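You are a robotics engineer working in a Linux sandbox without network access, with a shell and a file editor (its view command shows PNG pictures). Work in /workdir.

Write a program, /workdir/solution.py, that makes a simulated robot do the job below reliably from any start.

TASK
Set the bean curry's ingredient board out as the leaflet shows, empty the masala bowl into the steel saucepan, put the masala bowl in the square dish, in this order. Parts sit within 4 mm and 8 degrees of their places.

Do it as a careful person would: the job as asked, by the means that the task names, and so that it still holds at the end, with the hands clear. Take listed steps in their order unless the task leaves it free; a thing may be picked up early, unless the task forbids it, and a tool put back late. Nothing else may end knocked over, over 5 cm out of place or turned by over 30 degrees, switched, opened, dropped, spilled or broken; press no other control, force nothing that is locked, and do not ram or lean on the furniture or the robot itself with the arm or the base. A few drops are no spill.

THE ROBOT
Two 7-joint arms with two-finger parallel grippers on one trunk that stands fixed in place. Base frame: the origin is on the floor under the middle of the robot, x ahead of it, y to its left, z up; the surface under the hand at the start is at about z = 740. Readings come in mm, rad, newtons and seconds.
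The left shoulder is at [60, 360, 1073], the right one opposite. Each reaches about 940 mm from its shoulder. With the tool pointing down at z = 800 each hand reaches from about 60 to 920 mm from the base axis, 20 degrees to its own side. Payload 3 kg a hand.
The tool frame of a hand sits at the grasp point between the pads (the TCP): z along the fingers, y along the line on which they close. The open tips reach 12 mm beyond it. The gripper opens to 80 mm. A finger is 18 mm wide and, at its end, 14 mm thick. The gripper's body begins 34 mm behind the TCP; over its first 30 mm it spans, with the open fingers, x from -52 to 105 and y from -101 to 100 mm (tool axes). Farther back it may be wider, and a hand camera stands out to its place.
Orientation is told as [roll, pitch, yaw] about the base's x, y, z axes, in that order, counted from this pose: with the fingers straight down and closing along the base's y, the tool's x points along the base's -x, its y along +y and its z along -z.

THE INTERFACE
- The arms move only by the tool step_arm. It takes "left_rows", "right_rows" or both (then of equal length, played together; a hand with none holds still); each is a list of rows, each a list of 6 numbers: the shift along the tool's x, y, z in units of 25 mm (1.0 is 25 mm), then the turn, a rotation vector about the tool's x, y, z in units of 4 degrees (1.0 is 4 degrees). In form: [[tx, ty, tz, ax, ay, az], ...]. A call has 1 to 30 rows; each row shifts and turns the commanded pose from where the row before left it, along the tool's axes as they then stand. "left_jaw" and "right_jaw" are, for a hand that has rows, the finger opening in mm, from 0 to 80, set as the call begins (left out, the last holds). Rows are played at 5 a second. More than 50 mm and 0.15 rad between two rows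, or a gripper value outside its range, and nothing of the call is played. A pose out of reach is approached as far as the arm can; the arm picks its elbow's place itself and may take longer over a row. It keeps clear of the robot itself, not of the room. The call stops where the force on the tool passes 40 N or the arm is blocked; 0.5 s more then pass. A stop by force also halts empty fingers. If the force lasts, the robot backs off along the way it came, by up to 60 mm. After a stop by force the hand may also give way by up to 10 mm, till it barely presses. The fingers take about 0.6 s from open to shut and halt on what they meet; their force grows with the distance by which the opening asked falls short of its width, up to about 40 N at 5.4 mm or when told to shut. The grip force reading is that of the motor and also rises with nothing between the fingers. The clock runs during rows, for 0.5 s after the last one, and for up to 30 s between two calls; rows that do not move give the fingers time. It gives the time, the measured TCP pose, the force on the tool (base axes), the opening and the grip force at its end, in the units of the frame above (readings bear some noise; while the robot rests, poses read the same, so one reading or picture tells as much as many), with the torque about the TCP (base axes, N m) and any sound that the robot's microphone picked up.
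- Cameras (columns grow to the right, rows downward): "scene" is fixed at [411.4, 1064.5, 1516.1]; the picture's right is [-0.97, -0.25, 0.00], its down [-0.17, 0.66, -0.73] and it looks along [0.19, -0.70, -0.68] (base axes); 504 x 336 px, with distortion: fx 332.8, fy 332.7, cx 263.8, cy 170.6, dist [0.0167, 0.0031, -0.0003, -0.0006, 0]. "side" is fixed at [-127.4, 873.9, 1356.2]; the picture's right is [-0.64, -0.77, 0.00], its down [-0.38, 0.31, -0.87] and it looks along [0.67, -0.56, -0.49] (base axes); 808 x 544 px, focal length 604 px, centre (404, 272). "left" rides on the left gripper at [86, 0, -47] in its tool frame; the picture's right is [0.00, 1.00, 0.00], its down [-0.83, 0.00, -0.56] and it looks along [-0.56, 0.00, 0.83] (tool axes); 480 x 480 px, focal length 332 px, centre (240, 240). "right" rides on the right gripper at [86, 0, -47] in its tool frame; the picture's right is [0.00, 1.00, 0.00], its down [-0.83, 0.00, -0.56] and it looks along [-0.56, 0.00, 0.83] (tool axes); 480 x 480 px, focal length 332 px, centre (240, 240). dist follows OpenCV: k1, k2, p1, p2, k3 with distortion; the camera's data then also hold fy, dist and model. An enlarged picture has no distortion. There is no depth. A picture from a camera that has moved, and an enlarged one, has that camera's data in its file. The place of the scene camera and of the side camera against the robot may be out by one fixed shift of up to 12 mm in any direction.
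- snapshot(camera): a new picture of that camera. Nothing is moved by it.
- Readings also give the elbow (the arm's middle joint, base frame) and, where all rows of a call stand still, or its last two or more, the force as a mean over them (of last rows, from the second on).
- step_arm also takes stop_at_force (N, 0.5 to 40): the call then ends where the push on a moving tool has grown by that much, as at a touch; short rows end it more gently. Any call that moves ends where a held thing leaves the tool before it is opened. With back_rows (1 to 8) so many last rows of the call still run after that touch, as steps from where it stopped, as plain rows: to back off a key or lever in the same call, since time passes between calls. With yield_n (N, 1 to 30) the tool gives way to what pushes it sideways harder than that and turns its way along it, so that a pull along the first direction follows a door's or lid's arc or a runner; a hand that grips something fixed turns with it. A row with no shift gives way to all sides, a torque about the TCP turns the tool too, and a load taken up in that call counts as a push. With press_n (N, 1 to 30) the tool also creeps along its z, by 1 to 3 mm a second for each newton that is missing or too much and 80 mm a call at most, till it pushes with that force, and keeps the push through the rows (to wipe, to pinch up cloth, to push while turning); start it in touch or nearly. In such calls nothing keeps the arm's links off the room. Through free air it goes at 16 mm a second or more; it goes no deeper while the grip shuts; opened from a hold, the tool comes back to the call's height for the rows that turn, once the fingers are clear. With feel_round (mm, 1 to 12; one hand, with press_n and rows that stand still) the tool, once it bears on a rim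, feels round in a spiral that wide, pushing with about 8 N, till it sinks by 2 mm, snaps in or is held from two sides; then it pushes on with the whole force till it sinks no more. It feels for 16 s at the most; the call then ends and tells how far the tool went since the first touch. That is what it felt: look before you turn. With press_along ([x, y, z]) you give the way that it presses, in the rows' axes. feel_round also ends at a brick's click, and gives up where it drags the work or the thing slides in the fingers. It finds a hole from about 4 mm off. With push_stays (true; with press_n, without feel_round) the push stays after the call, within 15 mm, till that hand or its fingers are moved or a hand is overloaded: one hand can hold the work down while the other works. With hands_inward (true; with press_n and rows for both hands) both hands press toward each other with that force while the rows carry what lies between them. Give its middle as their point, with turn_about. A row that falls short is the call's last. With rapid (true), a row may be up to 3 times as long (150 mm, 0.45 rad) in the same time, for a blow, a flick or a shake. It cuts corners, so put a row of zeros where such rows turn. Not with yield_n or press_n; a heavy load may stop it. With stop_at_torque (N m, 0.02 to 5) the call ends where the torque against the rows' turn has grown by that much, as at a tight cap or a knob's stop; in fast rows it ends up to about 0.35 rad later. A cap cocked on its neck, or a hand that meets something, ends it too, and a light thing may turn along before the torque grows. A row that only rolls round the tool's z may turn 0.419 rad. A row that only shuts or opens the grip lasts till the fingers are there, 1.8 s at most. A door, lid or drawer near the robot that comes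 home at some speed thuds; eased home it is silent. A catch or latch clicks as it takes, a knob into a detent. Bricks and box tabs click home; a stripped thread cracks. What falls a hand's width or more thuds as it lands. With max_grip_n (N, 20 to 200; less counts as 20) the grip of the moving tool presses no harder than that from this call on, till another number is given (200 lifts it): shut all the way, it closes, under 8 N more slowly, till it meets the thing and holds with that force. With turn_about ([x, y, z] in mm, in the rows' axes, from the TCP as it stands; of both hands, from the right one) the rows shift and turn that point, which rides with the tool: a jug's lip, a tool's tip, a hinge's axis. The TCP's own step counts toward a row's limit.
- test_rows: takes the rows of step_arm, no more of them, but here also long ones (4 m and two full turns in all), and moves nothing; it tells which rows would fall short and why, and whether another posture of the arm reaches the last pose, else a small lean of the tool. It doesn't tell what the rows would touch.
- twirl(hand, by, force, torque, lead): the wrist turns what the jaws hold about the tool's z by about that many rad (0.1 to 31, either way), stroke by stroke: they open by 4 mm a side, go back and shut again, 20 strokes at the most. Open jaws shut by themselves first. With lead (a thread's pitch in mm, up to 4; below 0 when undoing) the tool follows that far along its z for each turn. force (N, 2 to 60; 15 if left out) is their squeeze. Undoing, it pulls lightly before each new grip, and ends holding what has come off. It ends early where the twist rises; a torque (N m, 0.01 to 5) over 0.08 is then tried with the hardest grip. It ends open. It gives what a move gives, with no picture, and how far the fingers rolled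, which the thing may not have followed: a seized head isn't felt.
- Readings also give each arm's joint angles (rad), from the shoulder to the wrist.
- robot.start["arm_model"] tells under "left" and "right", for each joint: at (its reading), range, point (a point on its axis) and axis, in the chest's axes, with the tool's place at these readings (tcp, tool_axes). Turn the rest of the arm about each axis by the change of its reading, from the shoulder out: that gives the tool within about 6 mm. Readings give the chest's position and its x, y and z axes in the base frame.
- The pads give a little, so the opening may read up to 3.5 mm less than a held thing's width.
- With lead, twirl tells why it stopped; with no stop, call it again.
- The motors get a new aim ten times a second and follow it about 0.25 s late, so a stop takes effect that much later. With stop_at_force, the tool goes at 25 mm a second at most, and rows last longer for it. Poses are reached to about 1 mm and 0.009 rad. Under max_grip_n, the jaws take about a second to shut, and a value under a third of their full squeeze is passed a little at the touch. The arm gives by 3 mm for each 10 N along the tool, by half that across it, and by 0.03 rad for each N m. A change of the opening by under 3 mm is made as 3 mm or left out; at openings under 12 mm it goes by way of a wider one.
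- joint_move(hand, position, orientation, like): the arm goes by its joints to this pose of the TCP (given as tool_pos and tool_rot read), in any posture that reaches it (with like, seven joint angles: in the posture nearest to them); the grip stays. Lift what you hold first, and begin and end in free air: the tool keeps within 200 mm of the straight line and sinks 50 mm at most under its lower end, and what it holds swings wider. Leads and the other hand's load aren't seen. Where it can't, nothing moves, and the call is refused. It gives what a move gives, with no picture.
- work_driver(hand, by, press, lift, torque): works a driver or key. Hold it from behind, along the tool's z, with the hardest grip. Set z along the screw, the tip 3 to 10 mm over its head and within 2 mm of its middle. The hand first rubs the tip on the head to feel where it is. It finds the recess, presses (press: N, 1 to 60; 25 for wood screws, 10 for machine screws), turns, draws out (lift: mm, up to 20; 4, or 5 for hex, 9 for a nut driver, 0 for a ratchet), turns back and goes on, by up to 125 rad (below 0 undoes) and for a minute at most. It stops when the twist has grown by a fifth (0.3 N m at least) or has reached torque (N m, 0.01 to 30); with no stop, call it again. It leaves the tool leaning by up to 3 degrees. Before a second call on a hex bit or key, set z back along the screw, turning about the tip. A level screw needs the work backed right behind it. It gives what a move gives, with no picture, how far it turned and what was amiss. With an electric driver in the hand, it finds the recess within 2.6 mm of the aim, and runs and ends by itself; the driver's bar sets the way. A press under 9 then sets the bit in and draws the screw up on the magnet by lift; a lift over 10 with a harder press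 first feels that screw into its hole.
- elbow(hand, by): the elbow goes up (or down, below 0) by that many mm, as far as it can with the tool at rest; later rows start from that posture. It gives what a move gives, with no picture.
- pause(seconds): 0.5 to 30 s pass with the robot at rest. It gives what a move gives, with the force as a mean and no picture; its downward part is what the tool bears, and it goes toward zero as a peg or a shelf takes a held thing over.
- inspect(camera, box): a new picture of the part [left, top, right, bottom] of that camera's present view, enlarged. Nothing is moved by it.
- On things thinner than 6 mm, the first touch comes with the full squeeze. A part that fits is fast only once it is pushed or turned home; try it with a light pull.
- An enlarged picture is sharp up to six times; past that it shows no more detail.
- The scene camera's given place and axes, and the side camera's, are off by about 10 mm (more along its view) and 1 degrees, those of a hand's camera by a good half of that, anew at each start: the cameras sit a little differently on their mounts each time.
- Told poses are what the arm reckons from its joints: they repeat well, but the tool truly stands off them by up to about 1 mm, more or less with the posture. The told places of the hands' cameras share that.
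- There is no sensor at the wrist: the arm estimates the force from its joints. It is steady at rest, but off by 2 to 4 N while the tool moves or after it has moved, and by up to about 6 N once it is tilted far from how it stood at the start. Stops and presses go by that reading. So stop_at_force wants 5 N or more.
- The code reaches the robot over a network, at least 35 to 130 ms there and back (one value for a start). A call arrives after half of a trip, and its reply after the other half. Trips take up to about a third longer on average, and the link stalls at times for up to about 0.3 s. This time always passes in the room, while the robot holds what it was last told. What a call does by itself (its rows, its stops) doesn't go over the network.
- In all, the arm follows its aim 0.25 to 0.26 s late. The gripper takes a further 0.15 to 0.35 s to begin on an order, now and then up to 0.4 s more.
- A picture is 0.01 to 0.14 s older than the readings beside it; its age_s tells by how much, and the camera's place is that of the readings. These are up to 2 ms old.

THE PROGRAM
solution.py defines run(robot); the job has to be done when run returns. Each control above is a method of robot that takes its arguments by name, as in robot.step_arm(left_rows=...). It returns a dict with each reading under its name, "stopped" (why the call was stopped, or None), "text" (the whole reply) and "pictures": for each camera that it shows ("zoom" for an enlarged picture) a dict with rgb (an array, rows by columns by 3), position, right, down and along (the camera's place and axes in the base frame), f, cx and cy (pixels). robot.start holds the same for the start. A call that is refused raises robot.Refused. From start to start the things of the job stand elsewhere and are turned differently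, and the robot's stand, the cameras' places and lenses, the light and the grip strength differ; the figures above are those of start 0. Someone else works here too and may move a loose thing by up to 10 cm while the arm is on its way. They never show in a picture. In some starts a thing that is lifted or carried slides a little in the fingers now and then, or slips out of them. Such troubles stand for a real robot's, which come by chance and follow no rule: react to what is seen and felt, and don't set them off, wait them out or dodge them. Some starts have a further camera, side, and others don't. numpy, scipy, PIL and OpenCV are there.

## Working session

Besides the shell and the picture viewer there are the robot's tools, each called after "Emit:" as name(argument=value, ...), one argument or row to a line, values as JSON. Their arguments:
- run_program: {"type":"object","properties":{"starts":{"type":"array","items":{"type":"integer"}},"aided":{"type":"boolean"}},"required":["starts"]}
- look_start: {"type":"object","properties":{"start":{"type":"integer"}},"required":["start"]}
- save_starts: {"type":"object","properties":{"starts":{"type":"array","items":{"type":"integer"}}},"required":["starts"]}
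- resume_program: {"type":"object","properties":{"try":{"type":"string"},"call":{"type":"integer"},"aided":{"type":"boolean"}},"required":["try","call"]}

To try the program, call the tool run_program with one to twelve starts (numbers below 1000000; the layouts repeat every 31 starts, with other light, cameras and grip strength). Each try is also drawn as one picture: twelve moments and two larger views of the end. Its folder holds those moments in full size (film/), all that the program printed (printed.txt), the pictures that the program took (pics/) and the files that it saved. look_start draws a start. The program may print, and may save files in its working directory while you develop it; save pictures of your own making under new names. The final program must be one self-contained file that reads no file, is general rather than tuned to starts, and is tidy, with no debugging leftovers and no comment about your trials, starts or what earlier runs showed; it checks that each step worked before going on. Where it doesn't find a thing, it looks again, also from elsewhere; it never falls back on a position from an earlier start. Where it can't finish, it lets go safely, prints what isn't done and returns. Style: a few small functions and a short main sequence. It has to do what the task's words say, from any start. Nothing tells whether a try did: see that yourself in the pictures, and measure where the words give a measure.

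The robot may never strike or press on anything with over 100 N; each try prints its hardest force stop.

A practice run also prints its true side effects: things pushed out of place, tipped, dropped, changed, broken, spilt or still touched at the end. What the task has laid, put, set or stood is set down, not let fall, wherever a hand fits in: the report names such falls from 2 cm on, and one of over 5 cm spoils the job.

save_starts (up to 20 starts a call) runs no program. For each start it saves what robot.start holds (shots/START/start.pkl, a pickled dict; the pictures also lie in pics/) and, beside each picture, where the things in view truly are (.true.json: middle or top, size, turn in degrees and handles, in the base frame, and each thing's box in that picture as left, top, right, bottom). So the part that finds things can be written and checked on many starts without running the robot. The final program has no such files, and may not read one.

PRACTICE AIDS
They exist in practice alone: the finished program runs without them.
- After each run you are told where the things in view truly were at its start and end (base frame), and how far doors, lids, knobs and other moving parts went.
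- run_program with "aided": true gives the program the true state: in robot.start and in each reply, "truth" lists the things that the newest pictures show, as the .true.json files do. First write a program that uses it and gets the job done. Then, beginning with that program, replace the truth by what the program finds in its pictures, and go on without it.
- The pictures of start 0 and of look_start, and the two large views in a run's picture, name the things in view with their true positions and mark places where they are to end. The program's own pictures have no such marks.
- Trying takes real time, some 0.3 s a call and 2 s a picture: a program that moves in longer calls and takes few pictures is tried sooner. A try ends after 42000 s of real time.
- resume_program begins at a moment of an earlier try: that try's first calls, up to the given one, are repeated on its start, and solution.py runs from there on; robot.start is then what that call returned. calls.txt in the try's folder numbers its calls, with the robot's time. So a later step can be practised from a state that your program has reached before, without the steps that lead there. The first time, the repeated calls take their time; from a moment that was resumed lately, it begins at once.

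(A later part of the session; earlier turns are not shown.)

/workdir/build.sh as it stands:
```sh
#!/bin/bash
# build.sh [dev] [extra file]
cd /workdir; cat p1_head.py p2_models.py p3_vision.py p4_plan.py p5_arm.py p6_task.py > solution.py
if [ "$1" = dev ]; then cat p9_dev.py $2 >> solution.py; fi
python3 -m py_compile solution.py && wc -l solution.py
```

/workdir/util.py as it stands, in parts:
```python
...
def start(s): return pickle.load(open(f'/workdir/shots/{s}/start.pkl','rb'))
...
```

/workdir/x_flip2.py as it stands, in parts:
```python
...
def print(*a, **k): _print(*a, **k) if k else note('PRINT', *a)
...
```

View /workdir/v/end_a.png

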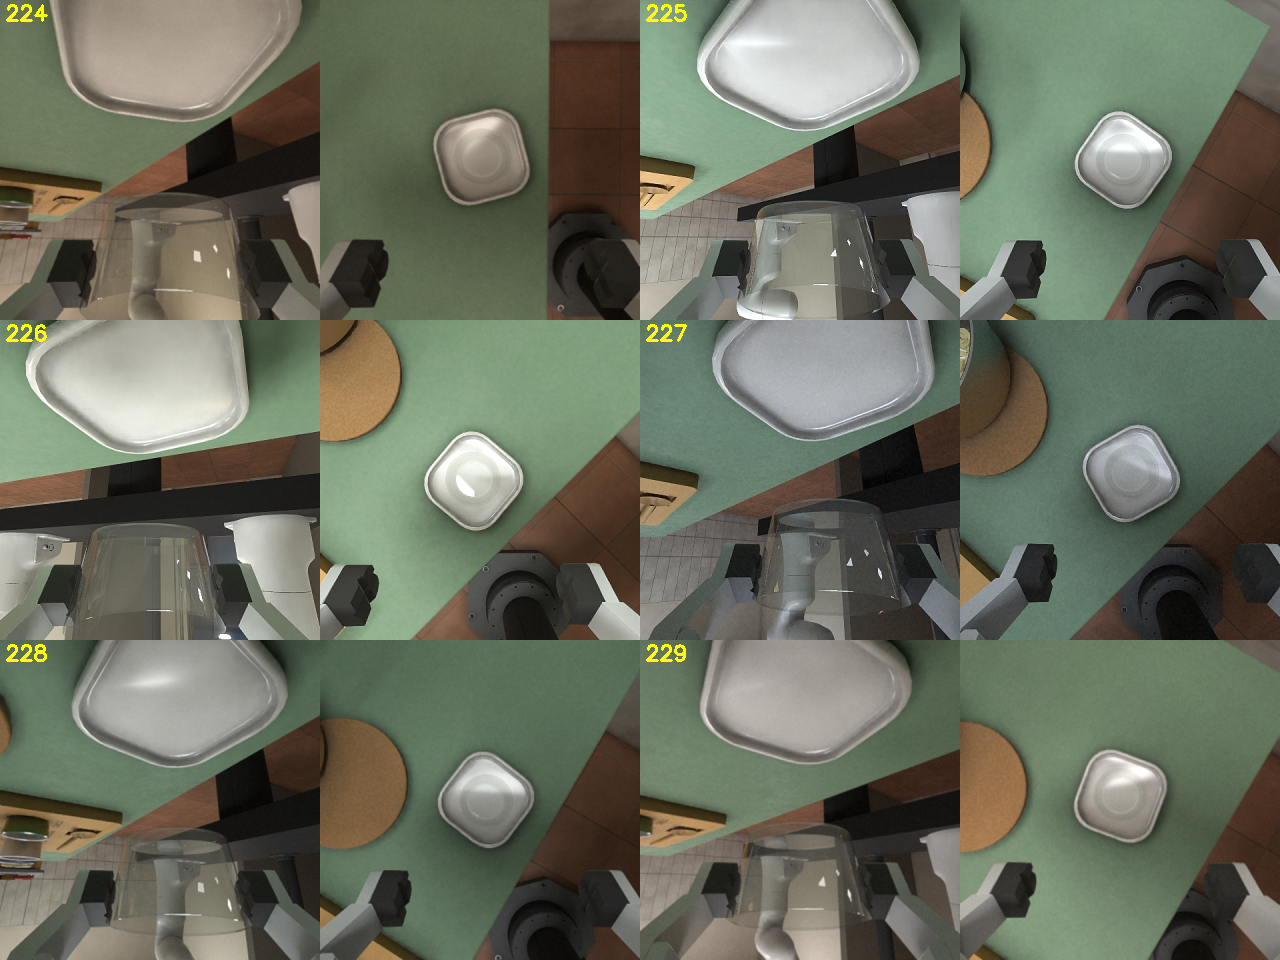

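View /workdir/v/end_b.png

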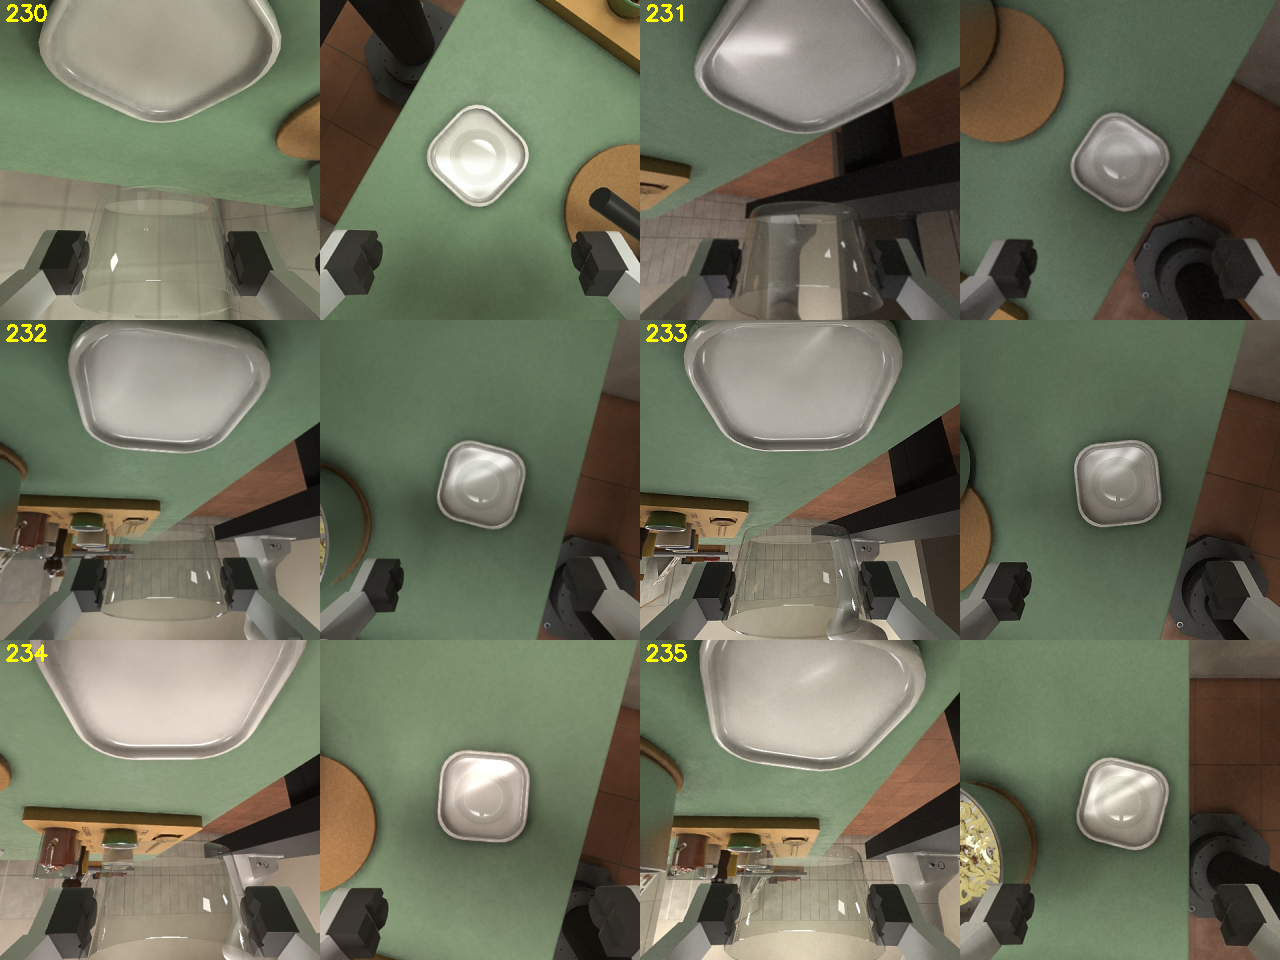

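```bash
cd /workdir && python3 - <<'E'
import cv2,glob,numpy as np,json
ims=[];ims2=[]
for s in range(224,236):
    f=sorted(glob.glob(f'runs/051_start{s}/pics/*.png'))
    im=cv2.resize(cv2.imread(f[-4]),(320,320),interpolation=cv2.INTER_AREA); cv2.putText(im,str(s),(5,20),0,.7,(0,255,255),2); ims.append(im)
    fm=cv2.imread(f'runs/051_start{s}/film.png')[600:]
    fm=cv2.resize(fm,(640,200),interpolation=cv2.INTER_AREA); cv2.putText(fm,str(s),(5,20),0,.7,(0,255,255),2); ims2.append(fm)
cv2.imwrite('v/end_c.png',np.vstack([np.hstack(ims[i:i+4]) for i in (0,4,8)]))
cv2.imwrite('v/end_d.png',np.vstack([np.hstack(ims2[i:i+2]) for i in range(0,12,2)]))
E
cat p9_dev.py; sed -n 1335,1500p solution.py
```

```text
# ---- dev hooks
import pickle, sys, time, traceback
np.set_printoptions(suppress=True, precision=1, linewidth=200)
LOG = []; NOTES = open('notes.txt', 'w'); COOK = []
def note(*a): print(COOK[0].arm.reply['time'] if COOK else '', *a, file=NOTES, flush=True)
def hook(cls, name, show):
    f = getattr(cls, name) if cls else globals()[name]
    def g(*a, **k):
        try: r = f(*a, **k)
        except Trouble as t: note(name, 'TROUBLE', t); raise
        s = show(a, k, r)
        if s is not None: note(name, *s)
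        return r
    setattr(cls, name, g) if cls else globals().__setitem__(name, g)
_vi = View.__init__
def vi(self, picture, opening, joints, mount, green=None):
    _vi(self, picture, opening, joints, mount, green); c = COOK[0]
    LOG.append(dict(tag=sys._getframe(2).f_code.co_name, pic={**picture, 'rgb': cv2.imencode('.jpg', picture['rgb'], [1, 97])[1]}, open=opening, fix=mount.copy(), green=green, t=c.arm.reply['time'],
                    hand=c.arm.hand, q=c.arm.read('joint angles'), pose=c.arm.pose(), world={k: v.copy() for k, v in c.world.items()}, load=c.load, hold=c.hold, seated=list(c.seated), truth=dict(TRUTH)))
View.__init__ = vi
NAMES={'oil cruet':'oil','pepper grinder':'pepper','salt cellar':'salt','tomato jug':'jug','chickpea pot':'chickpeas','butter bean pot':'butter beans','baked bean pot':'baked beans','chilli dish':'chilli','masala bowl':'bowl','curry spoon':'spoon','steel saucepan':'pan','saucer':'dish','ingredient board':'board'}
TRUTH = {}
def take_truth(r):
    T = r.get('truth') or []
    for a in (T.get('things', []) if isinstance(T, dict) else T):
        if a['name'] in NAMES:
            n = NAMES[a['name']]; p = np.r_[a.get('centre', a.get('top')), a['yaw'], 0]
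            TRUTH[n] = np.r_[shifted(p, -{'jug': 11, 'pan': 65}.get(n, 0))[:4], a.get('tilt', 0)]
    return r
def err(n, p): return () if p is None or n not in TRUTH else ('ERR', np.r_[(p - TRUTH[n])[:2], wrapped(p[3] - TRUTH[n][3]) * (n in ('board', 'jug', 'spoon'))])
hook(Cook, '__init__', lambda a, k, r: COOK.append(a[0]))
hook(None, 'sight', lambda a, k, r: (len(LOG) - 1, a[0], r, 'T', TRUTH.get(a[0]), 'd', None if r is None else (r - a[2][a[0]])[:2], *err(a[0], r)))
hook(Cook, 'confirm', lambda a, k, r: (len(LOG) - 1, a[1], *err(a[1], a[0].world[a[1]])))
hook(None, 'sight_glass', lambda a, k, r: (len(LOG) - 1, r, None if r is None else ((r - a[2]['dish'])[:2], round(refine('bowl', a[1], r)[1], 2)), *err('bowl', r)))
hook(None, 'rim_light', lambda a, k, r: (len(LOG) - 1, round(float(r), 3), TRUTH.get('spoon')))
hook(None, 'jug_turn', lambda a, k, r: (r[0][3], round(r[1], 2)))
hook(None, 'fit_board', lambda a, k, r: (len(LOG) - 1, r[0][[0, 1, 3]], round(r[2], 2), *err('board', r[0]), *([str(r[1].round(2).tolist())] if a[3] == WITH_JOINTS else [])))
hook(Cook, 'pick', lambda a, k, r: (*a[1:], a[0].hold, a[0].arm.read('opening'), a[0].arm.read('grip_force')))
hook(Cook, 'lower', lambda a, k, r: (round(r, 1),))
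hook(Arm, 'press_down', lambda a, k, r: (k, a[0].pose(), str(a[0].reply['stopped'])[30:70]))
hook(Cook, 'is_set', lambda a, k, r: (a[1], (a[0].world[a[1]] - place_of(a[1], a[0].world['board']))[:4]) if over_board(a[0].world[a[1]], a[0].world['board']) else None)
hook(None, 'masala_share', lambda a, k, r: (len(LOG) - 1, round(r, 4)))
hook(None, 'plan_detour', lambda a, k, r: (a[0], r[0]))
hook(None, 'plan_pour', lambda a, k, r: (len(r), r[0][0]))
hook(Arm, 'reaches', lambda a, k, r: None if r else (a[0].hand, a[0].pose(), a[1][-1], np.degrees(a[0].read('joint angles')).round()))
hook(Arm, 'follow', lambda a, k, r: (a[1][-1], a[0].pose(), r, [l for l in a[0].reply['text'].split('\n') if 'short' in l or 'sound' in l]) if (r and 'stop_at_force' not in k) or 'sound' in a[0].reply['text'] or 'short' in a[0].reply['text'] else None)
hook(Arm, 'play', lambda a, k, r: ('FORCE', np.array(a[0].read('force')), k, r) if np.linalg.norm(a[0].read('force')) > 22 or (r and 'asked' not in r and 'left the tool' not in r and 'sank' not in r) else None)
hook(Arm, 'unwind', lambda a, k, r: (np.degrees(a[0].read('joint angles')),))
_run = run
def run(robot):
    class Spy:
        def __getattr__(s, k):
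            f = getattr(robot, k)
            return (lambda *a, **kw: take_truth(f(*a, **kw))) if k in ('snapshot', 'step_arm', 'inspect') else f
    try: _run(Spy())
    finally: pickle.dump(LOG, open('log.pkl', 'wb'))
    if 'board' in TRUTH:
        B = TRUTH['board'] * [1, 1, 1, 1, 0]
        note('END', ' '.join(f"{n[:6]}{np.r_[((TRUTH[n] - place_of(n, B))[:3] @ axes(B))[:2], TRUTH[n][2], wrapped(TRUTH[n][3] - B[3]) * (n in POINTING), TRUTH[n][4]].round(1).tolist()}" for n in PLACES), 'bowl', (TRUTH['bowl'] - TRUTH['dish'])[:2], TRUTH['bowl'][2])

        views, spin = [], self.spin(place_of(self.load, self.world['board']))
        aside = -40 * (self.load == 'spoon')         # the spoon would hide its slot
        for height in (80, 22):
            self.travel(self.hand_over(shifted(place(), y=aside), height))
            views.append(self.look())
            if not self.measure_board(views):
                raise BoardMoved('the board is no longer where it was')
        seat_level = self.hand_over(place())[2]
        if self.lower(place()) > 3.5 and self.load != 'spoon':
            self.arm.press_down()
            if self.arm.pose()[2] > seat_level + 3.5:
                self.arm.press_down(feel_round=4)
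            if self.arm.pose()[2] > seat_level + 3.5:
                raise Trouble(f'could not get the {self.load} into the pocket')
        self.release(place())

    def let_go(self):
        """Put back what is held, or else open the hand, and get clear."""
        if self.load and self.arm.read('grip_force') > 8:
            try:
                self.arm.rise(20)
                return self.set_down(self.origin)
            except Trouble:
                pose = self.arm.pose()
                self.arm.follow(line(pose, raised(pose, TABLE - pose[2]), 5), stop_at_force=5)
        if self.load:
            self.world[self.load][:2] = self.load_points(self.arm.pose()).mean(0)[:2]
            self.arm.set_jaw(self.width + 16)
            self.load = None
        self.arm.rise(70)

    def pass_on(self):
        """Let the other hand take the spoon from the far side, which turns it over."""
        giver, taker, hold = self.arm, self.arms[OTHER[self.arm.hand]], passed_on(self.hold)
        self.travel(meeting(giver.hand, self.hold))
        self.arm, self.load = taker, None
        try:
            self.travel(shifted(meeting(taker.hand, hold), z=70), 40)
            taker.move(line(taker.pose(), meeting(taker.hand, hold)), stop_at_force=8)
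            taker.set_jaw(GRIP['spoon'][1] - 8)
        finally:
            holder, self.arm = (taker, giver) if taker.read('grip_force') > 8 else (giver, taker)
            self.arm.set_jaw(40)
            self.arm.follow(line(self.arm.pose(), shifted(self.arm.pose(), z=70)))
            self.park()
            self.arm, self.load = holder, 'spoon'
        if holder is giver:
            raise Trouble('the other hand did not get hold of the spoon')
        self.hold, self.face_down = hold, None

    def lies_plain(self, name):
        """Whether the thing rests on the table the right way up."""
        pose, board = self.world[name], self.world['board']
        if name == 'spoon':
            return not (self.face_down or touches_board(name, pose, board))
        return not (pose[4] or over_board(pose, board))

    def shift(self, name, goal, later, pouring=False, spare=None):
        """Stand the thing upright on a free spot from which it can go to the goal when the table is as told."""
        spot, (_, hand, hold) = plan_detour(name, goal, self.all_views(), self.world, later, self.bias,
                                            pouring, name == self.face_down, spare)
        self.pick(name, hand, hold)
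        self.origin = spot + self.spin(spot)
        self.set_down(self.origin)
        self.locate(name)

    def nudge(self, name):
        """Slide the thing along with the shut fingers."""
        hand, start, step = plan_nudge(name, self.all_views(), self.world)
        self.use(hand)
        self.travel(raised(start, 45), 0)
        dragged = name == 'spoon'
        if bool(self.arm.follow(line(self.arm.pose(), raised(start, -12 * dragged), 4), stop_at_force=5)) != dragged:
            raise Trouble(f'the fingers did not get to the {name}')
        force = self.arm.bearing() if dragged else dict(stop_at_force=10)
        self.arm.follow(line(self.arm.pose(), self.arm.pose() + step, 5), **force)
        self.world[name] = resting(name, self.world[name] + step, self.world)
        self.arm.rise(70)

    def make_room(self, name):
        """Get at a thing that no hand can take: move the neighbours that hem it in, or else the thing itself."""
        hull = placed(body(name), self.world[name])
        around = [other for other in PLACES.keys() - {name, *self.seated}
                  if gap(hull, {other: self.world[other]}).min() < 90 and ease(other, self.world) < BLOCKED]
        if around and ease(name, {other: self.world[other] for other in self.world.keys() - around}) < BLOCKED:
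            other = min(around, key=lambda other: ease(name, without(self.world, other)))
            self.locate(other)
            self.shift(other, place_of(other, self.world['board']), self.world, spare=name)
        else:
            self.nudge(name)
        self.locate(name)

    def fetch(self, name, goal, pouring=False):
        """Take the thing so that it can go to the goal, by way of a free spot if need be."""
        for limit in (AWKWARD, BLOCKED, BLOCKED, BLOCKED, BLOCKED):
            pose, passing = self.world[name], name == self.face_down
            cost, hand, hold = next(plan_moves(name, pose, [goal], self.world, self.bias, pouring, passing))
            in_slot = name == 'spoon' and np.linalg.norm((pose - goal)[:2]) + abs(wrapped(pose[3] - goal[3])) < 16
            if cost < limit and (self.lies_plain(name) or in_slot or passing):
                self.pick(name, hand, hold)
                return self.pass_on() if passing else None
            if ease(name, self.world) < BLOCKED:
                self.shift(name, goal, self.world, pouring)
            else:
                self.make_room(name)
        raise Trouble(f'could not bring the {name} within reach')

    def pour(self):
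        """Tip the bowl over the pan, empty it and turn it upright again."""
        arm = self.arm
        for sweep in plan_pour(arm.hand, self.hull(), without(self.world, 'bowl'))[:10]:
            entry = within_reach(arm.hand, np.linspace(sweep[0] - [0, 0, 0, 0, 45], sweep[0], 10))
            self.travel(entry[0])
            if arm.reaches(np.vstack([entry, sweep])):
                break
        else:
            raise Trouble('there is no way to tip the bowl over the pan')
        arm.move(entry)
        try:
            self.confirm('pan')
            self.shake_out(sweep)
        finally:
            if arm.read('grip_force') > 8:
                arm.move(np.vstack([line(arm.pose(), sweep[0]), entry[::-1]]))

    def shake_out(self, sweep):
        """Tip the bowl and shake it until nothing is seen in it; in the end a crumb may stay."""
        stopped, pose = self.arm.follow(sweep), sweep[-1]
        for limit in (.001, .001, .015):
            self.check_grip()
            if stopped:
                self.arm.rise(20)
                pose = self.arm.pose()
            stopped = self.arm.follow(shaking(pose))
            self.check_grip()
            if masala_share(self.arm.look(), self.load_points(self.arm.pose())) < limit:
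                self.emptied = True
                return
        raise Trouble('the masala sticks in the bowl')

    # The steps

    def is_set(self, name):
        off = self.world[name] - place_of(name, self.world['board'])
        limit = PLAY if len(self.failed) < TRIES / 2 else 3.2
        return np.linalg.norm(off[:2]) < limit and not off[4] and (name not in POINTING or abs(wrapped(off[3])) < 5)

    def clear_the_way(self):
        """Bring nearer now whatever the things set out before it would put out of reach."""
        later = dict(self.world)
        for name in PLACES:
            goal = place_of(name, self.world['board'])
            if ease(name, later) > max(AWKWARD / 2, ease(name, self.world) + 5):
                self.locate(name)
                self.shift(name, goal, later)
            later[name] = goal

    def set_out(self, name):
        self.locate(name)
        if not self.is_set(name):
            self.fetch(name, place_of(name, self.world['board']))
            self.seat()
            self.locate(name)
        if not self.is_set(name):
            raise Trouble(f'did not get the {name} to the right place')
```

View /workdir/v/end_c.png

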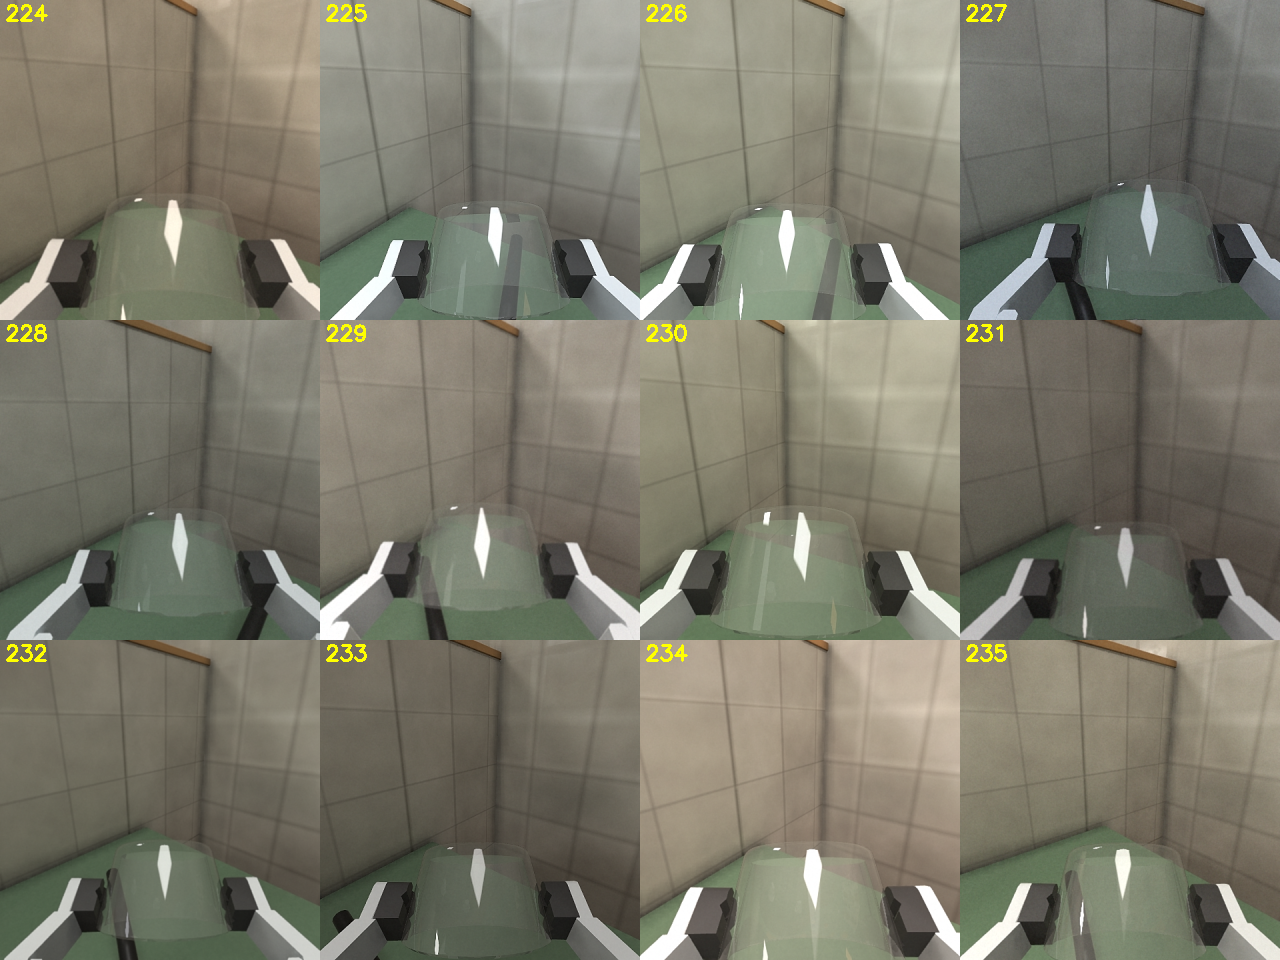

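View /workdir/v/end_d.png

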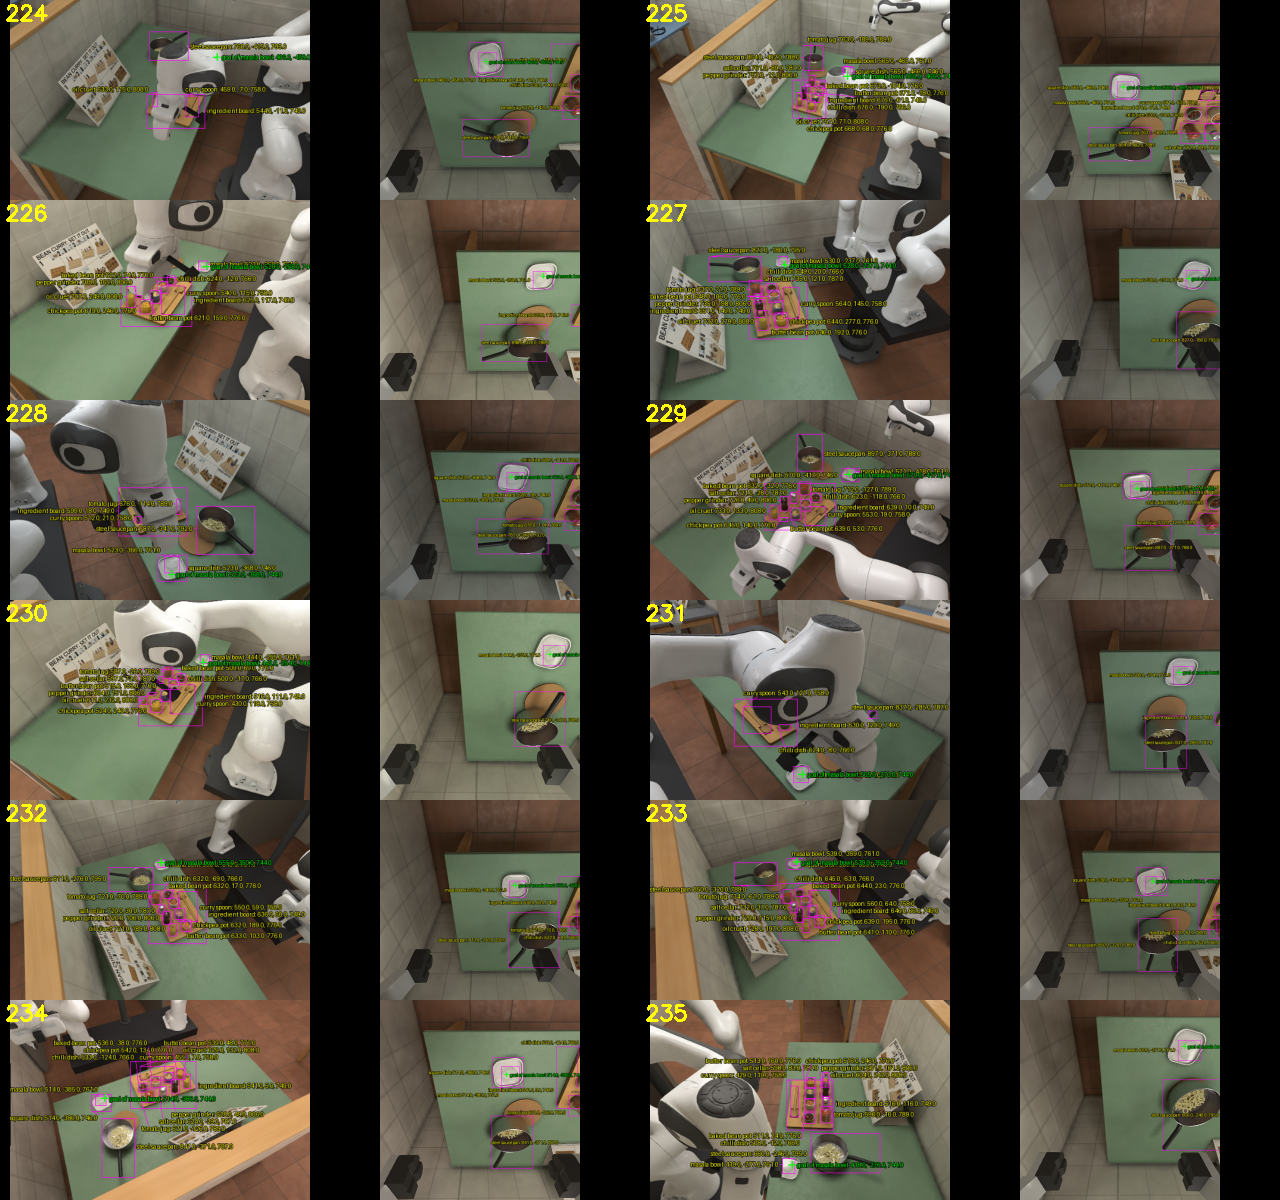

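```bash
cd /workdir && ./build.sh dev
```

```text
1618 solution.py
```

Emit:
run_program(
  starts=[225,230],
  aided=true,
)

```text
start 225: the program ran to its end; ended at 696 s after 438 calls; force stops 0; side effects: none; picture: runs/052_start225/film.png
truly, at the start (base frame, mm): ingredient board middle [676.0, -61.0, 749.0], turned -88.0 degrees; curry spoon middle [687.0, 170.0, 747.0], turned -3.0 degrees; oil cruet middle [857.0, 412.0, 797.0], turned -77.0 degrees; pepper grinder middle [888.0, 194.0, 795.0], turned -134.0 degrees; salt cellar middle [866.0, 20.0, 776.0], turned -168.0 degrees; tomato jug middle [898.0, -89.0, 778.0], turned -160.0 degrees; chickpea pot middle [688.0, 462.0, 765.0], turned -36.0 degrees; butter bean pot middle [542.0, 258.0, 765.0], turned -9.0 degrees; baked bean pot middle [836.0, 302.0, 765.0], turned -4.0 degrees; chilli dish middle [681.0, 328.0, 755.0], turned -15.0 degrees; masala bowl middle [553.0, -345.0, 757.0], turned -113.0 degrees; steel saucepan middle [864.0, -492.0, 788.0], turned -74.0 degrees; saucer top [565.0, -466.0, 744.0], turned -96.0 degrees
truly, at the end (base frame, mm): ingredient board middle [676.0, -61.0, 749.0], turned -88.0 degrees; curry spoon middle [591.0, -62.0, 758.0], turned -88.0 degrees; oil cruet middle [757.0, 71.0, 808.0], turned -167.0 degrees; pepper grinder middle [758.0, -12.0, 806.0], turned -112.0 degrees; salt cellar middle [761.0, -89.0, 787.0], turned 74.0 degrees; tomato jug middle [763.0, -188.0, 789.0], turned -90.0 degrees; chickpea pot middle [670.0, 68.0, 776.0], turned 45.0 degrees; butter bean pot middle [671.0, -18.0, 776.0], turned -7.0 degrees; baked bean pot middle [673.0, -103.0, 776.0], turned -13.0 degrees; chilli dish middle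 [675.0, -189.0, 766.0], turned -3.0 degrees; masala bowl middle [563.0, -465.0, 761.0], turned -163.0 degrees; steel saucepan middle [864.0, -492.0, 788.0], turned -74.0 degrees; saucer top [565.0, -466.0, 744.0], turned -96.0 degrees; square dish middle [565.0, -466.0, 746.0], turned -96.0 degrees
Done.

start 230: the program ran to its end; ended at 643 s after 438 calls; force stops 0; side effects: none; picture: runs/052_start230/film.png
truly, at the start (base frame, mm): ingredient board middle [516.0, 111.0, 749.0], turned -95.0 degrees; curry spoon middle [526.0, 338.0, 747.0], turned 0.0 degrees; oil cruet middle [616.0, 418.0, 797.0], turned 130.0 degrees; pepper grinder middle [534.0, 419.0, 795.0], turned -177.0 degrees; salt cellar middle [707.0, 503.0, 776.0], turned -94.0 degrees; tomato jug middle [751.0, -4.0, 778.0], turned -35.0 degrees; chickpea pot middle [473.0, 505.0, 765.0], turned -175.0 degrees; butter bean pot middle [415.0, 414.0, 765.0], turned 68.0 degrees; baked bean pot middle [737.0, 364.0, 765.0], turned -64.0 degrees; chilli dish middle [475.0, 608.0, 755.0], turned 63.0 degrees; masala bowl middle [374.0, -145.0, 757.0], turned -96.0 degrees; steel saucepan middle [674.0, -247.0, 798.0], turned 176.0 degrees; saucer top [443.0, -254.0, 744.0], turned -103.0 degrees; cork mat middle [633.0, -221.0, 744.0], turned -101.0 degrees
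truly, at the end (base frame, mm): ingredient board middle [516.0, 111.0, 749.0], turned -95.0 degrees; curry spoon middle [430.0, 119.0, 758.0], turned -95.0 degrees; oil cruet middle [611.0, 232.0, 808.0], turned 105.0 degrees; pepper grinder middle [604.0, 151.0, 806.0], turned -172.0 degrees; salt cellar middle [596.0, 72.0, 787.0], turned -180.0 degrees; tomato jug middle [587.0, -27.0, 789.0], turned -96.0 degrees; chickpea pot middle [524.0, 240.0, 776.0], turned 130.0 degrees; butter bean pot middle [517.0, 155.0, 776.0], turned 119.0 degrees; baked bean pot middle [507.0, 69.0, 776.0], turned -170.0 degrees; chilli dish middle [500.0, -17.0, 766.0], turned 70.0 degrees; masala bowl middle [443.0, -254.0, 761.0], turned 23.0 degrees; steel saucepan middle [674.0, -247.0, 798.0], turned 176.0 degrees; saucer top [443.0, -254.0, 744.0], turned -103.0 degrees
Trouble: the hand does not hold the butter beans
Trouble: the left arm did not get there (stopped in row 9 (left hand): the held thing left the tool; the commanded pose is now the measured one)
Done.
```

```bash
cd /workdir && cp sol_v42.txt solution.py && wc -l solution.py && cmp solution.py runs/051_start225/solution.py && echo "same as the file run in 051"; ls runs/052_start225; grep -n "FORCE\|follow\|press_down\|lower\|TROUBLE\|pick\|END" runs/052_start225/notes.txt | cut -c1-260; echo; grep -n "FORCE\|follow\|press_down\|TROUBLE\|pick\|END" runs/052_start230/notes.txt | cut -c1-330
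```

```text
1557 solution.py
same as the file run in 051
calls.txt
film
film.png
log.pkl
notes.txt
pics
printed.txt
solution.py
10:157.7 pick salt left [  0.   0.  47. 350. -36.] [ -0.3   0.   46.5 -10.  -35.9] 35.9 32.2
11:166.4 lower -0.4
16:214.5 pick pepper left [  0.   0.  86. 350. -36.] [ -0.    0.   85.5  -9.9 -36. ] 38.8 31.9
19:224.7 lower 5.7
20:226.9 press_down {} [760.6 -11.2 836.6  11.6 -36.3] 
26:262.8 pick oil left [  0.   0. 100.  10. -20.] [ -0.4  -0.1 101.4   9.9 -19.8] 20.6 32.0
29:274.3 lower 0.2
36:318.0 pick jug right [  0.    0.   65.9 160.  -45. ] [  -0.     0.    65.3 -199.6  -45.3] 54.2 26.7
39:328.6 lower 0.2
46:358.7 pick salt right [  0.   0.  47.  30. -10.] [ -0.9  -0.5  46.9  29.9 -10. ] 35.9 31.5
49:370.4 lower -0.4
56:415.2 pick butter beans left [  0.   0.  37. 340.   0.] [ -0.    0.   36.7 -20.1   0. ] 55.4 32.0
59:426.2 lower -0.2
65:454.3 pick chickpeas left [  0.   0.  37. 240.   0.] [   0.1    0.2   37.6 -119.9    0.3] 56.4 26.8
68:466.1 lower -0.2
74:491.5 pick chilli left [  0.   0.  24. 310. -10.] [ -0.5   0.5  24.6 -49.8 -10. ] 55.3 26.4
77:505.0 lower 0.1
83:537.6 pick baked beans left [  0.   0.  37. 340. -20.] [  0.3  -0.1  36.3 -20.3 -20.2] 55.1 31.3
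86:550.3 lower 0.4
93:582.4 pick spoon left [-80.    0.   14.5   0.    0. ] [ -80.6    0.3   14.4 -360.2    0.1] 12.8 26.1
96:594.1 lower -0.9
104:640.7 pick bowl right [  0.   0.  27. 150. -35.] [  0.   -0.   26.6 150.2 -34.9] 56.8 31.8
109:677.9 lower 0.1
112:695.8 END pepper[0.9, -0.3, 806.0, -0.0, 0.0] oil[-0.1, 1.6, 808.0, -0.0, 0.0] jug[-0.0, -1.1, 789.0, -2.0, 0.0] salt[-0.1, -0.0, 787.0, 0.0, 0.0] butter[-0.1, 0.5, 776.0, 0.0, 0.0] chickp[-0.1, 2.5, 776.0, 0.0, 0.0] chilli[-1.1, -1.5, 766.0, 0.0, 0.0] bak

9:153.8 pick pepper left [ 0.  0. 86.  0.  0.] [ 0.2  0.  85.1  0.2  0.4] 38.5 40.1
18:186.9 pick oil left [  0.   0. 100.   0.   0.] [ 0.4  0.  99.8  0.1  0. ] 20.5 39.8
28:223.4 pick jug left [  0.    0.   59.7  20.  -10. ] [   0.3    0.1   58.7 -339.7   -9.8] 54.4 34.4
38:262.4 pick salt left [ 0.  0. 47. 20.  0.] [-0.  -0.  47.8 20.2  0. ] 35.8 32.6
47:301.6 follow [ 413.6  414.4  822.4 -140.3  -10. ] [ 413.8  414.5  823.3 -140.3  -10.2] stopped in row 3 (left hand): the held thing left the tool; the commanded pose is now the measured one []
48:301.6 pick TROUBLE the hand does not hold the butter beans
51:320.6 pick butter beans left [  0.   0.  37. 280.   0.] [ -0.    0.   36.7 -80.1   0.1] 56.3 35.1
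60:356.5 pick chickpeas left [ 0.  0. 37. 10.  0.] [-0.7 -0.1 36.8  9.8  0.2] 56.5 34.4
69:394.3 pick chilli left [ 0.  0. 24. 80.  0.] [ 0.1  0.4 23.9 79.7 -0. ] 54.0 32.3
70:396.7 follow [499.2 -15.6 854.9  34.3  -0. ] [480.  475.6 853.9  70.3   0.1] stopped in row 9 (left hand): the held thing left the tool; the commanded pose is now the measured one []
74:422.4 pick chilli left [  0.   0.  24. 300.   0.] [  0.   -0.   23.  -59.9   0.2] 55.4 33.8
83:460.5 pick baked beans left [  0.   0.  37. 300.  10.] [  0.   -0.   36.9 -59.8  10. ] 56.5 34.1
93:498.3 pick spoon left [-60.    0.   14.5   0.    0. ] [ -60.    -0.3   14.4 -359.7   -0. ] 12.8 32.1
105:570.8 pick bowl right [  0.   0.  27. 180. -35.] [ -0.7   0.   26.5 179.9 -34.9] 56.9 39.9
114:642.9 END pepper[-0.5, 0.2, 806.0, -0.0, 0.0] oil[0.2, 0.1, 808.0, -0.0, 0.0] jug[1.3, -1.1, 789.0, -1.0, 0.0] salt[0.9, -0.9, 787.0, -0.0, 0.0] butter[-0.9, 1.2, 776.0, -0.0, 0.0] chickp[-0.2, 0.7, 776.0, -0.0, 0.0] chilli[-0.1, -0.8, 766.0, 0.0, 0.0] baked [-0.4, -1.3, 776.0, -0.0, 0.0] spoon[-1.0, -0.4, 758.0, 0.0, 0.0] b
```

```bash
cd /workdir && grep -n "def press_down" -A14 solution.py; grep -n "def set_jaw" -A14 solution.py; ls runs/051_start225/pics | grep png | tr '\n' ' '
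```

```text
1046:    def press_down(self, **options):
1047-        self.play(np.zeros((8, 6)), **self.bearing(), **options)
1048-
1049-    def rest(self, seconds=.5):
1050-        self.reply = self.robot.pause(seconds=seconds)
1051-
1052-    def look(self):
1053-        self.rest()
1054-        picture = self.robot.snapshot(camera=self.hand)['pictures'][self.hand]
1055-        view = View(picture, self.read('opening'), self.joints(), self.flaws, self.green)
1056-        self.green = view.green
1057-        return view
1058-
1059-    def zoom(self, view, point, radius):
1060-        """An enlarged picture of what lies round this point of the present view."""
1038:    def set_jaw(self, opening):
1039-        if self.play(np.zeros((4, 6)), opening):
1040-            self.play(np.zeros((4, 6)), opening)
1041-
1042-    def bearing(self):
1043-        """The options of a move that keeps a light downward push."""
1044-        return dict(press_n=6, press_along=(-self.tool()[1][2] * TOOL).tolist())
1045-
1046-    def press_down(self, **options):
1047-        self.play(np.zeros((8, 6)), **self.bearing(), **options)
1048-
1049-    def rest(self, seconds=.5):
1050-        self.reply = self.robot.pause(seconds=seconds)
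1051-
1052-    def look(self):
000_left.png 000_right.png 000_scene.png 000_side.png 007_left.png 012_left.png 017_left.png 021_left.png 029_right.png 034_right.png 039_right.png 044_right.png 049_right.png 054_right.png 058_right.png 063_right.png 068_right.png 072_right.png 083_left.png 088_left.png 092_left.png 097_left.png 102_left.png 106_left.png 111_left.png 118_left.png 134_left.png 145_left.png 150_left.png 159_left.png 163_left.png 172_left.png 176_left.png 182_left.png 192_left.png 196_left.png 206_left.png 215_right.png 216_zoom.png 221_right.png 230_right.png 234_right.png 243_right.png 244_zoom.png 248_right.png 253_right.png 258_right.png 262_right.png 271_right.png 275_right.png 284_right.png 288_right.png 298_left.png 307_left.png 311_left.png 320_left.png 325_left.png 329_left.png 337_left.png 342_left.png 350_left.png 354_left.png 358_left.png 367_left.png 371_left.png 379_left.png 384_left.png 388_left.png 396_left.png 400_left.png 409_left.png 413_left.png 414_zoom.png 419_left.png 428_left.png 432_left.png 440_left.png 447_right.png 452_right.png 456_right.png 460_right.png 470_right.png 476_right.png 481_right.png 489_right.png 493_right.png 
```

```bash
cd /workdir && cat > solution.py <<'E'
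def run(robot):
    print(robot.start['stopped'])
    print(robot.start['text'])
E
```

```text
(no output)
```

Emit:
resume_program(
  try="051_start225",
  call=156,
)

```text
start 225: the program ran to its end; ended at 256 s after 0 calls; force stops 1, the hardest at 40 N; side effects: cb oil is still touched; picture: runs/053_start225/film.png
truly, at the start (base frame, mm): ingredient board middle [676.0, -61.0, 749.0], turned -88.0 degrees; curry spoon middle [687.0, 170.0, 747.0], turned -3.0 degrees; oil cruet middle [857.0, 412.0, 797.0], turned -77.0 degrees; pepper grinder middle [888.0, 194.0, 795.0], turned -134.0 degrees; salt cellar middle [866.0, 20.0, 776.0], turned -168.0 degrees; tomato jug middle [898.0, -89.0, 778.0], turned -160.0 degrees; chickpea pot middle [688.0, 462.0, 765.0], turned -36.0 degrees; butter bean pot middle [542.0, 258.0, 765.0], turned -9.0 degrees; baked bean pot middle [836.0, 302.0, 765.0], turned -4.0 degrees; chilli dish middle [681.0, 328.0, 755.0], turned -15.0 degrees; masala bowl middle [553.0, -345.0, 757.0], turned -113.0 degrees; steel saucepan middle [864.0, -492.0, 788.0], turned -74.0 degrees; saucer top [565.0, -466.0, 744.0], turned -96.0 degrees
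truly, at the end (base frame, mm): ingredient board middle [676.0, -61.0, 749.0], turned -88.0 degrees; curry spoon middle [687.0, 170.0, 747.0], turned -3.0 degrees; oil cruet middle [858.0, 412.0, 797.0], turned -79.0 degrees; pepper grinder middle [757.0, -12.0, 806.0], turned -133.0 degrees; salt cellar middle [522.0, 180.0, 776.0], turned 52.0 degrees; tomato jug middle [898.0, -89.0, 778.0], turned -160.0 degrees; chickpea pot middle [688.0, 462.0, 765.0], turned -36.0 degrees; butter bean pot middle [542.0, 258.0, 765.0], turned -9.0 degrees; baked bean pot middle [836.0, 302.0, 765.0], turned -4.0 degrees; chilli dish middle [681.0, 328.0, 755.0], turned -15.0 degrees; masala bowl middle [553.0, -345.0, 757.0], turned -113.0 degrees; steel saucepan middle [864.0, -492.0, 788.0], turned -74.0 degrees; saucer top [565.0, -466.0, 744.0], turned -96.0 degrees; square dish middle [565.0, -466.0, 746.0], turned -96.0 degrees
stopped in row 2 (left hand): the force on the tool passed its limit at 40 N (the readings are from after the stop); the commanded pose is now the measured one
time: 255.6
left_tool_pos: [858.1, 412.1, 841.4]
left_tool_rot: [0.002, -0.347, 0.176]
left_force: [-1.2, -0.4, 2.0]
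left_mean force: [-2.3, 0.6, 2.17]
left_torque: [-0.25, 0.06, -0.04]
left_opening: 20.6
left_grip_force: 23.8
left_joint angles: [0.145, 0.956, -0.269, 1.346, 0.298, 0.531, -0.031]
left_elbow: [364.1, 338.2, 1190.1]
right_tool_pos: [400.5, -479.3, 1150.3]
right_tool_rot: [-0.002, -0.002, 0.0]
right_force: [1.4, -0.1, 0.2]
right_mean force: [2.46, -0.48, 0.42]
right_torque: [-0.03, 0.22, 0.04]
right_opening: 80.1
right_grip_force: 0.0
right_joint angles: [-1.007, -0.745, 0.524, 2.449, 0.353, 1.379, -0.677]
right_elbow: [8.0, -201.1, 1354.1]
left joints allow a turn about the tool's z of: [4.189, -2.443]
chest position: [-0.1, 0.0, 1072.9]
chest axes: [[1.0, 0.0, 0.0001], [0.0, 1.0, 0.0001], [-0.0001, -0.0001, 1.0]]
stops so far: 1, the hardest at 40 N
stopped in row 2 (left hand): the force on the tool passed its limit at 40 N (the readings are from after the stop); the commanded pose is now the measured one
```

```bash
cd /workdir && cp sol_v42.txt solution.py && wc -l solution.py
```

```text
1557 solution.py
```

```bash
cd /workdir && cmp solution.py sol_v42.txt && echo "clean v42 in place"
```

```text
clean v42 in place
```

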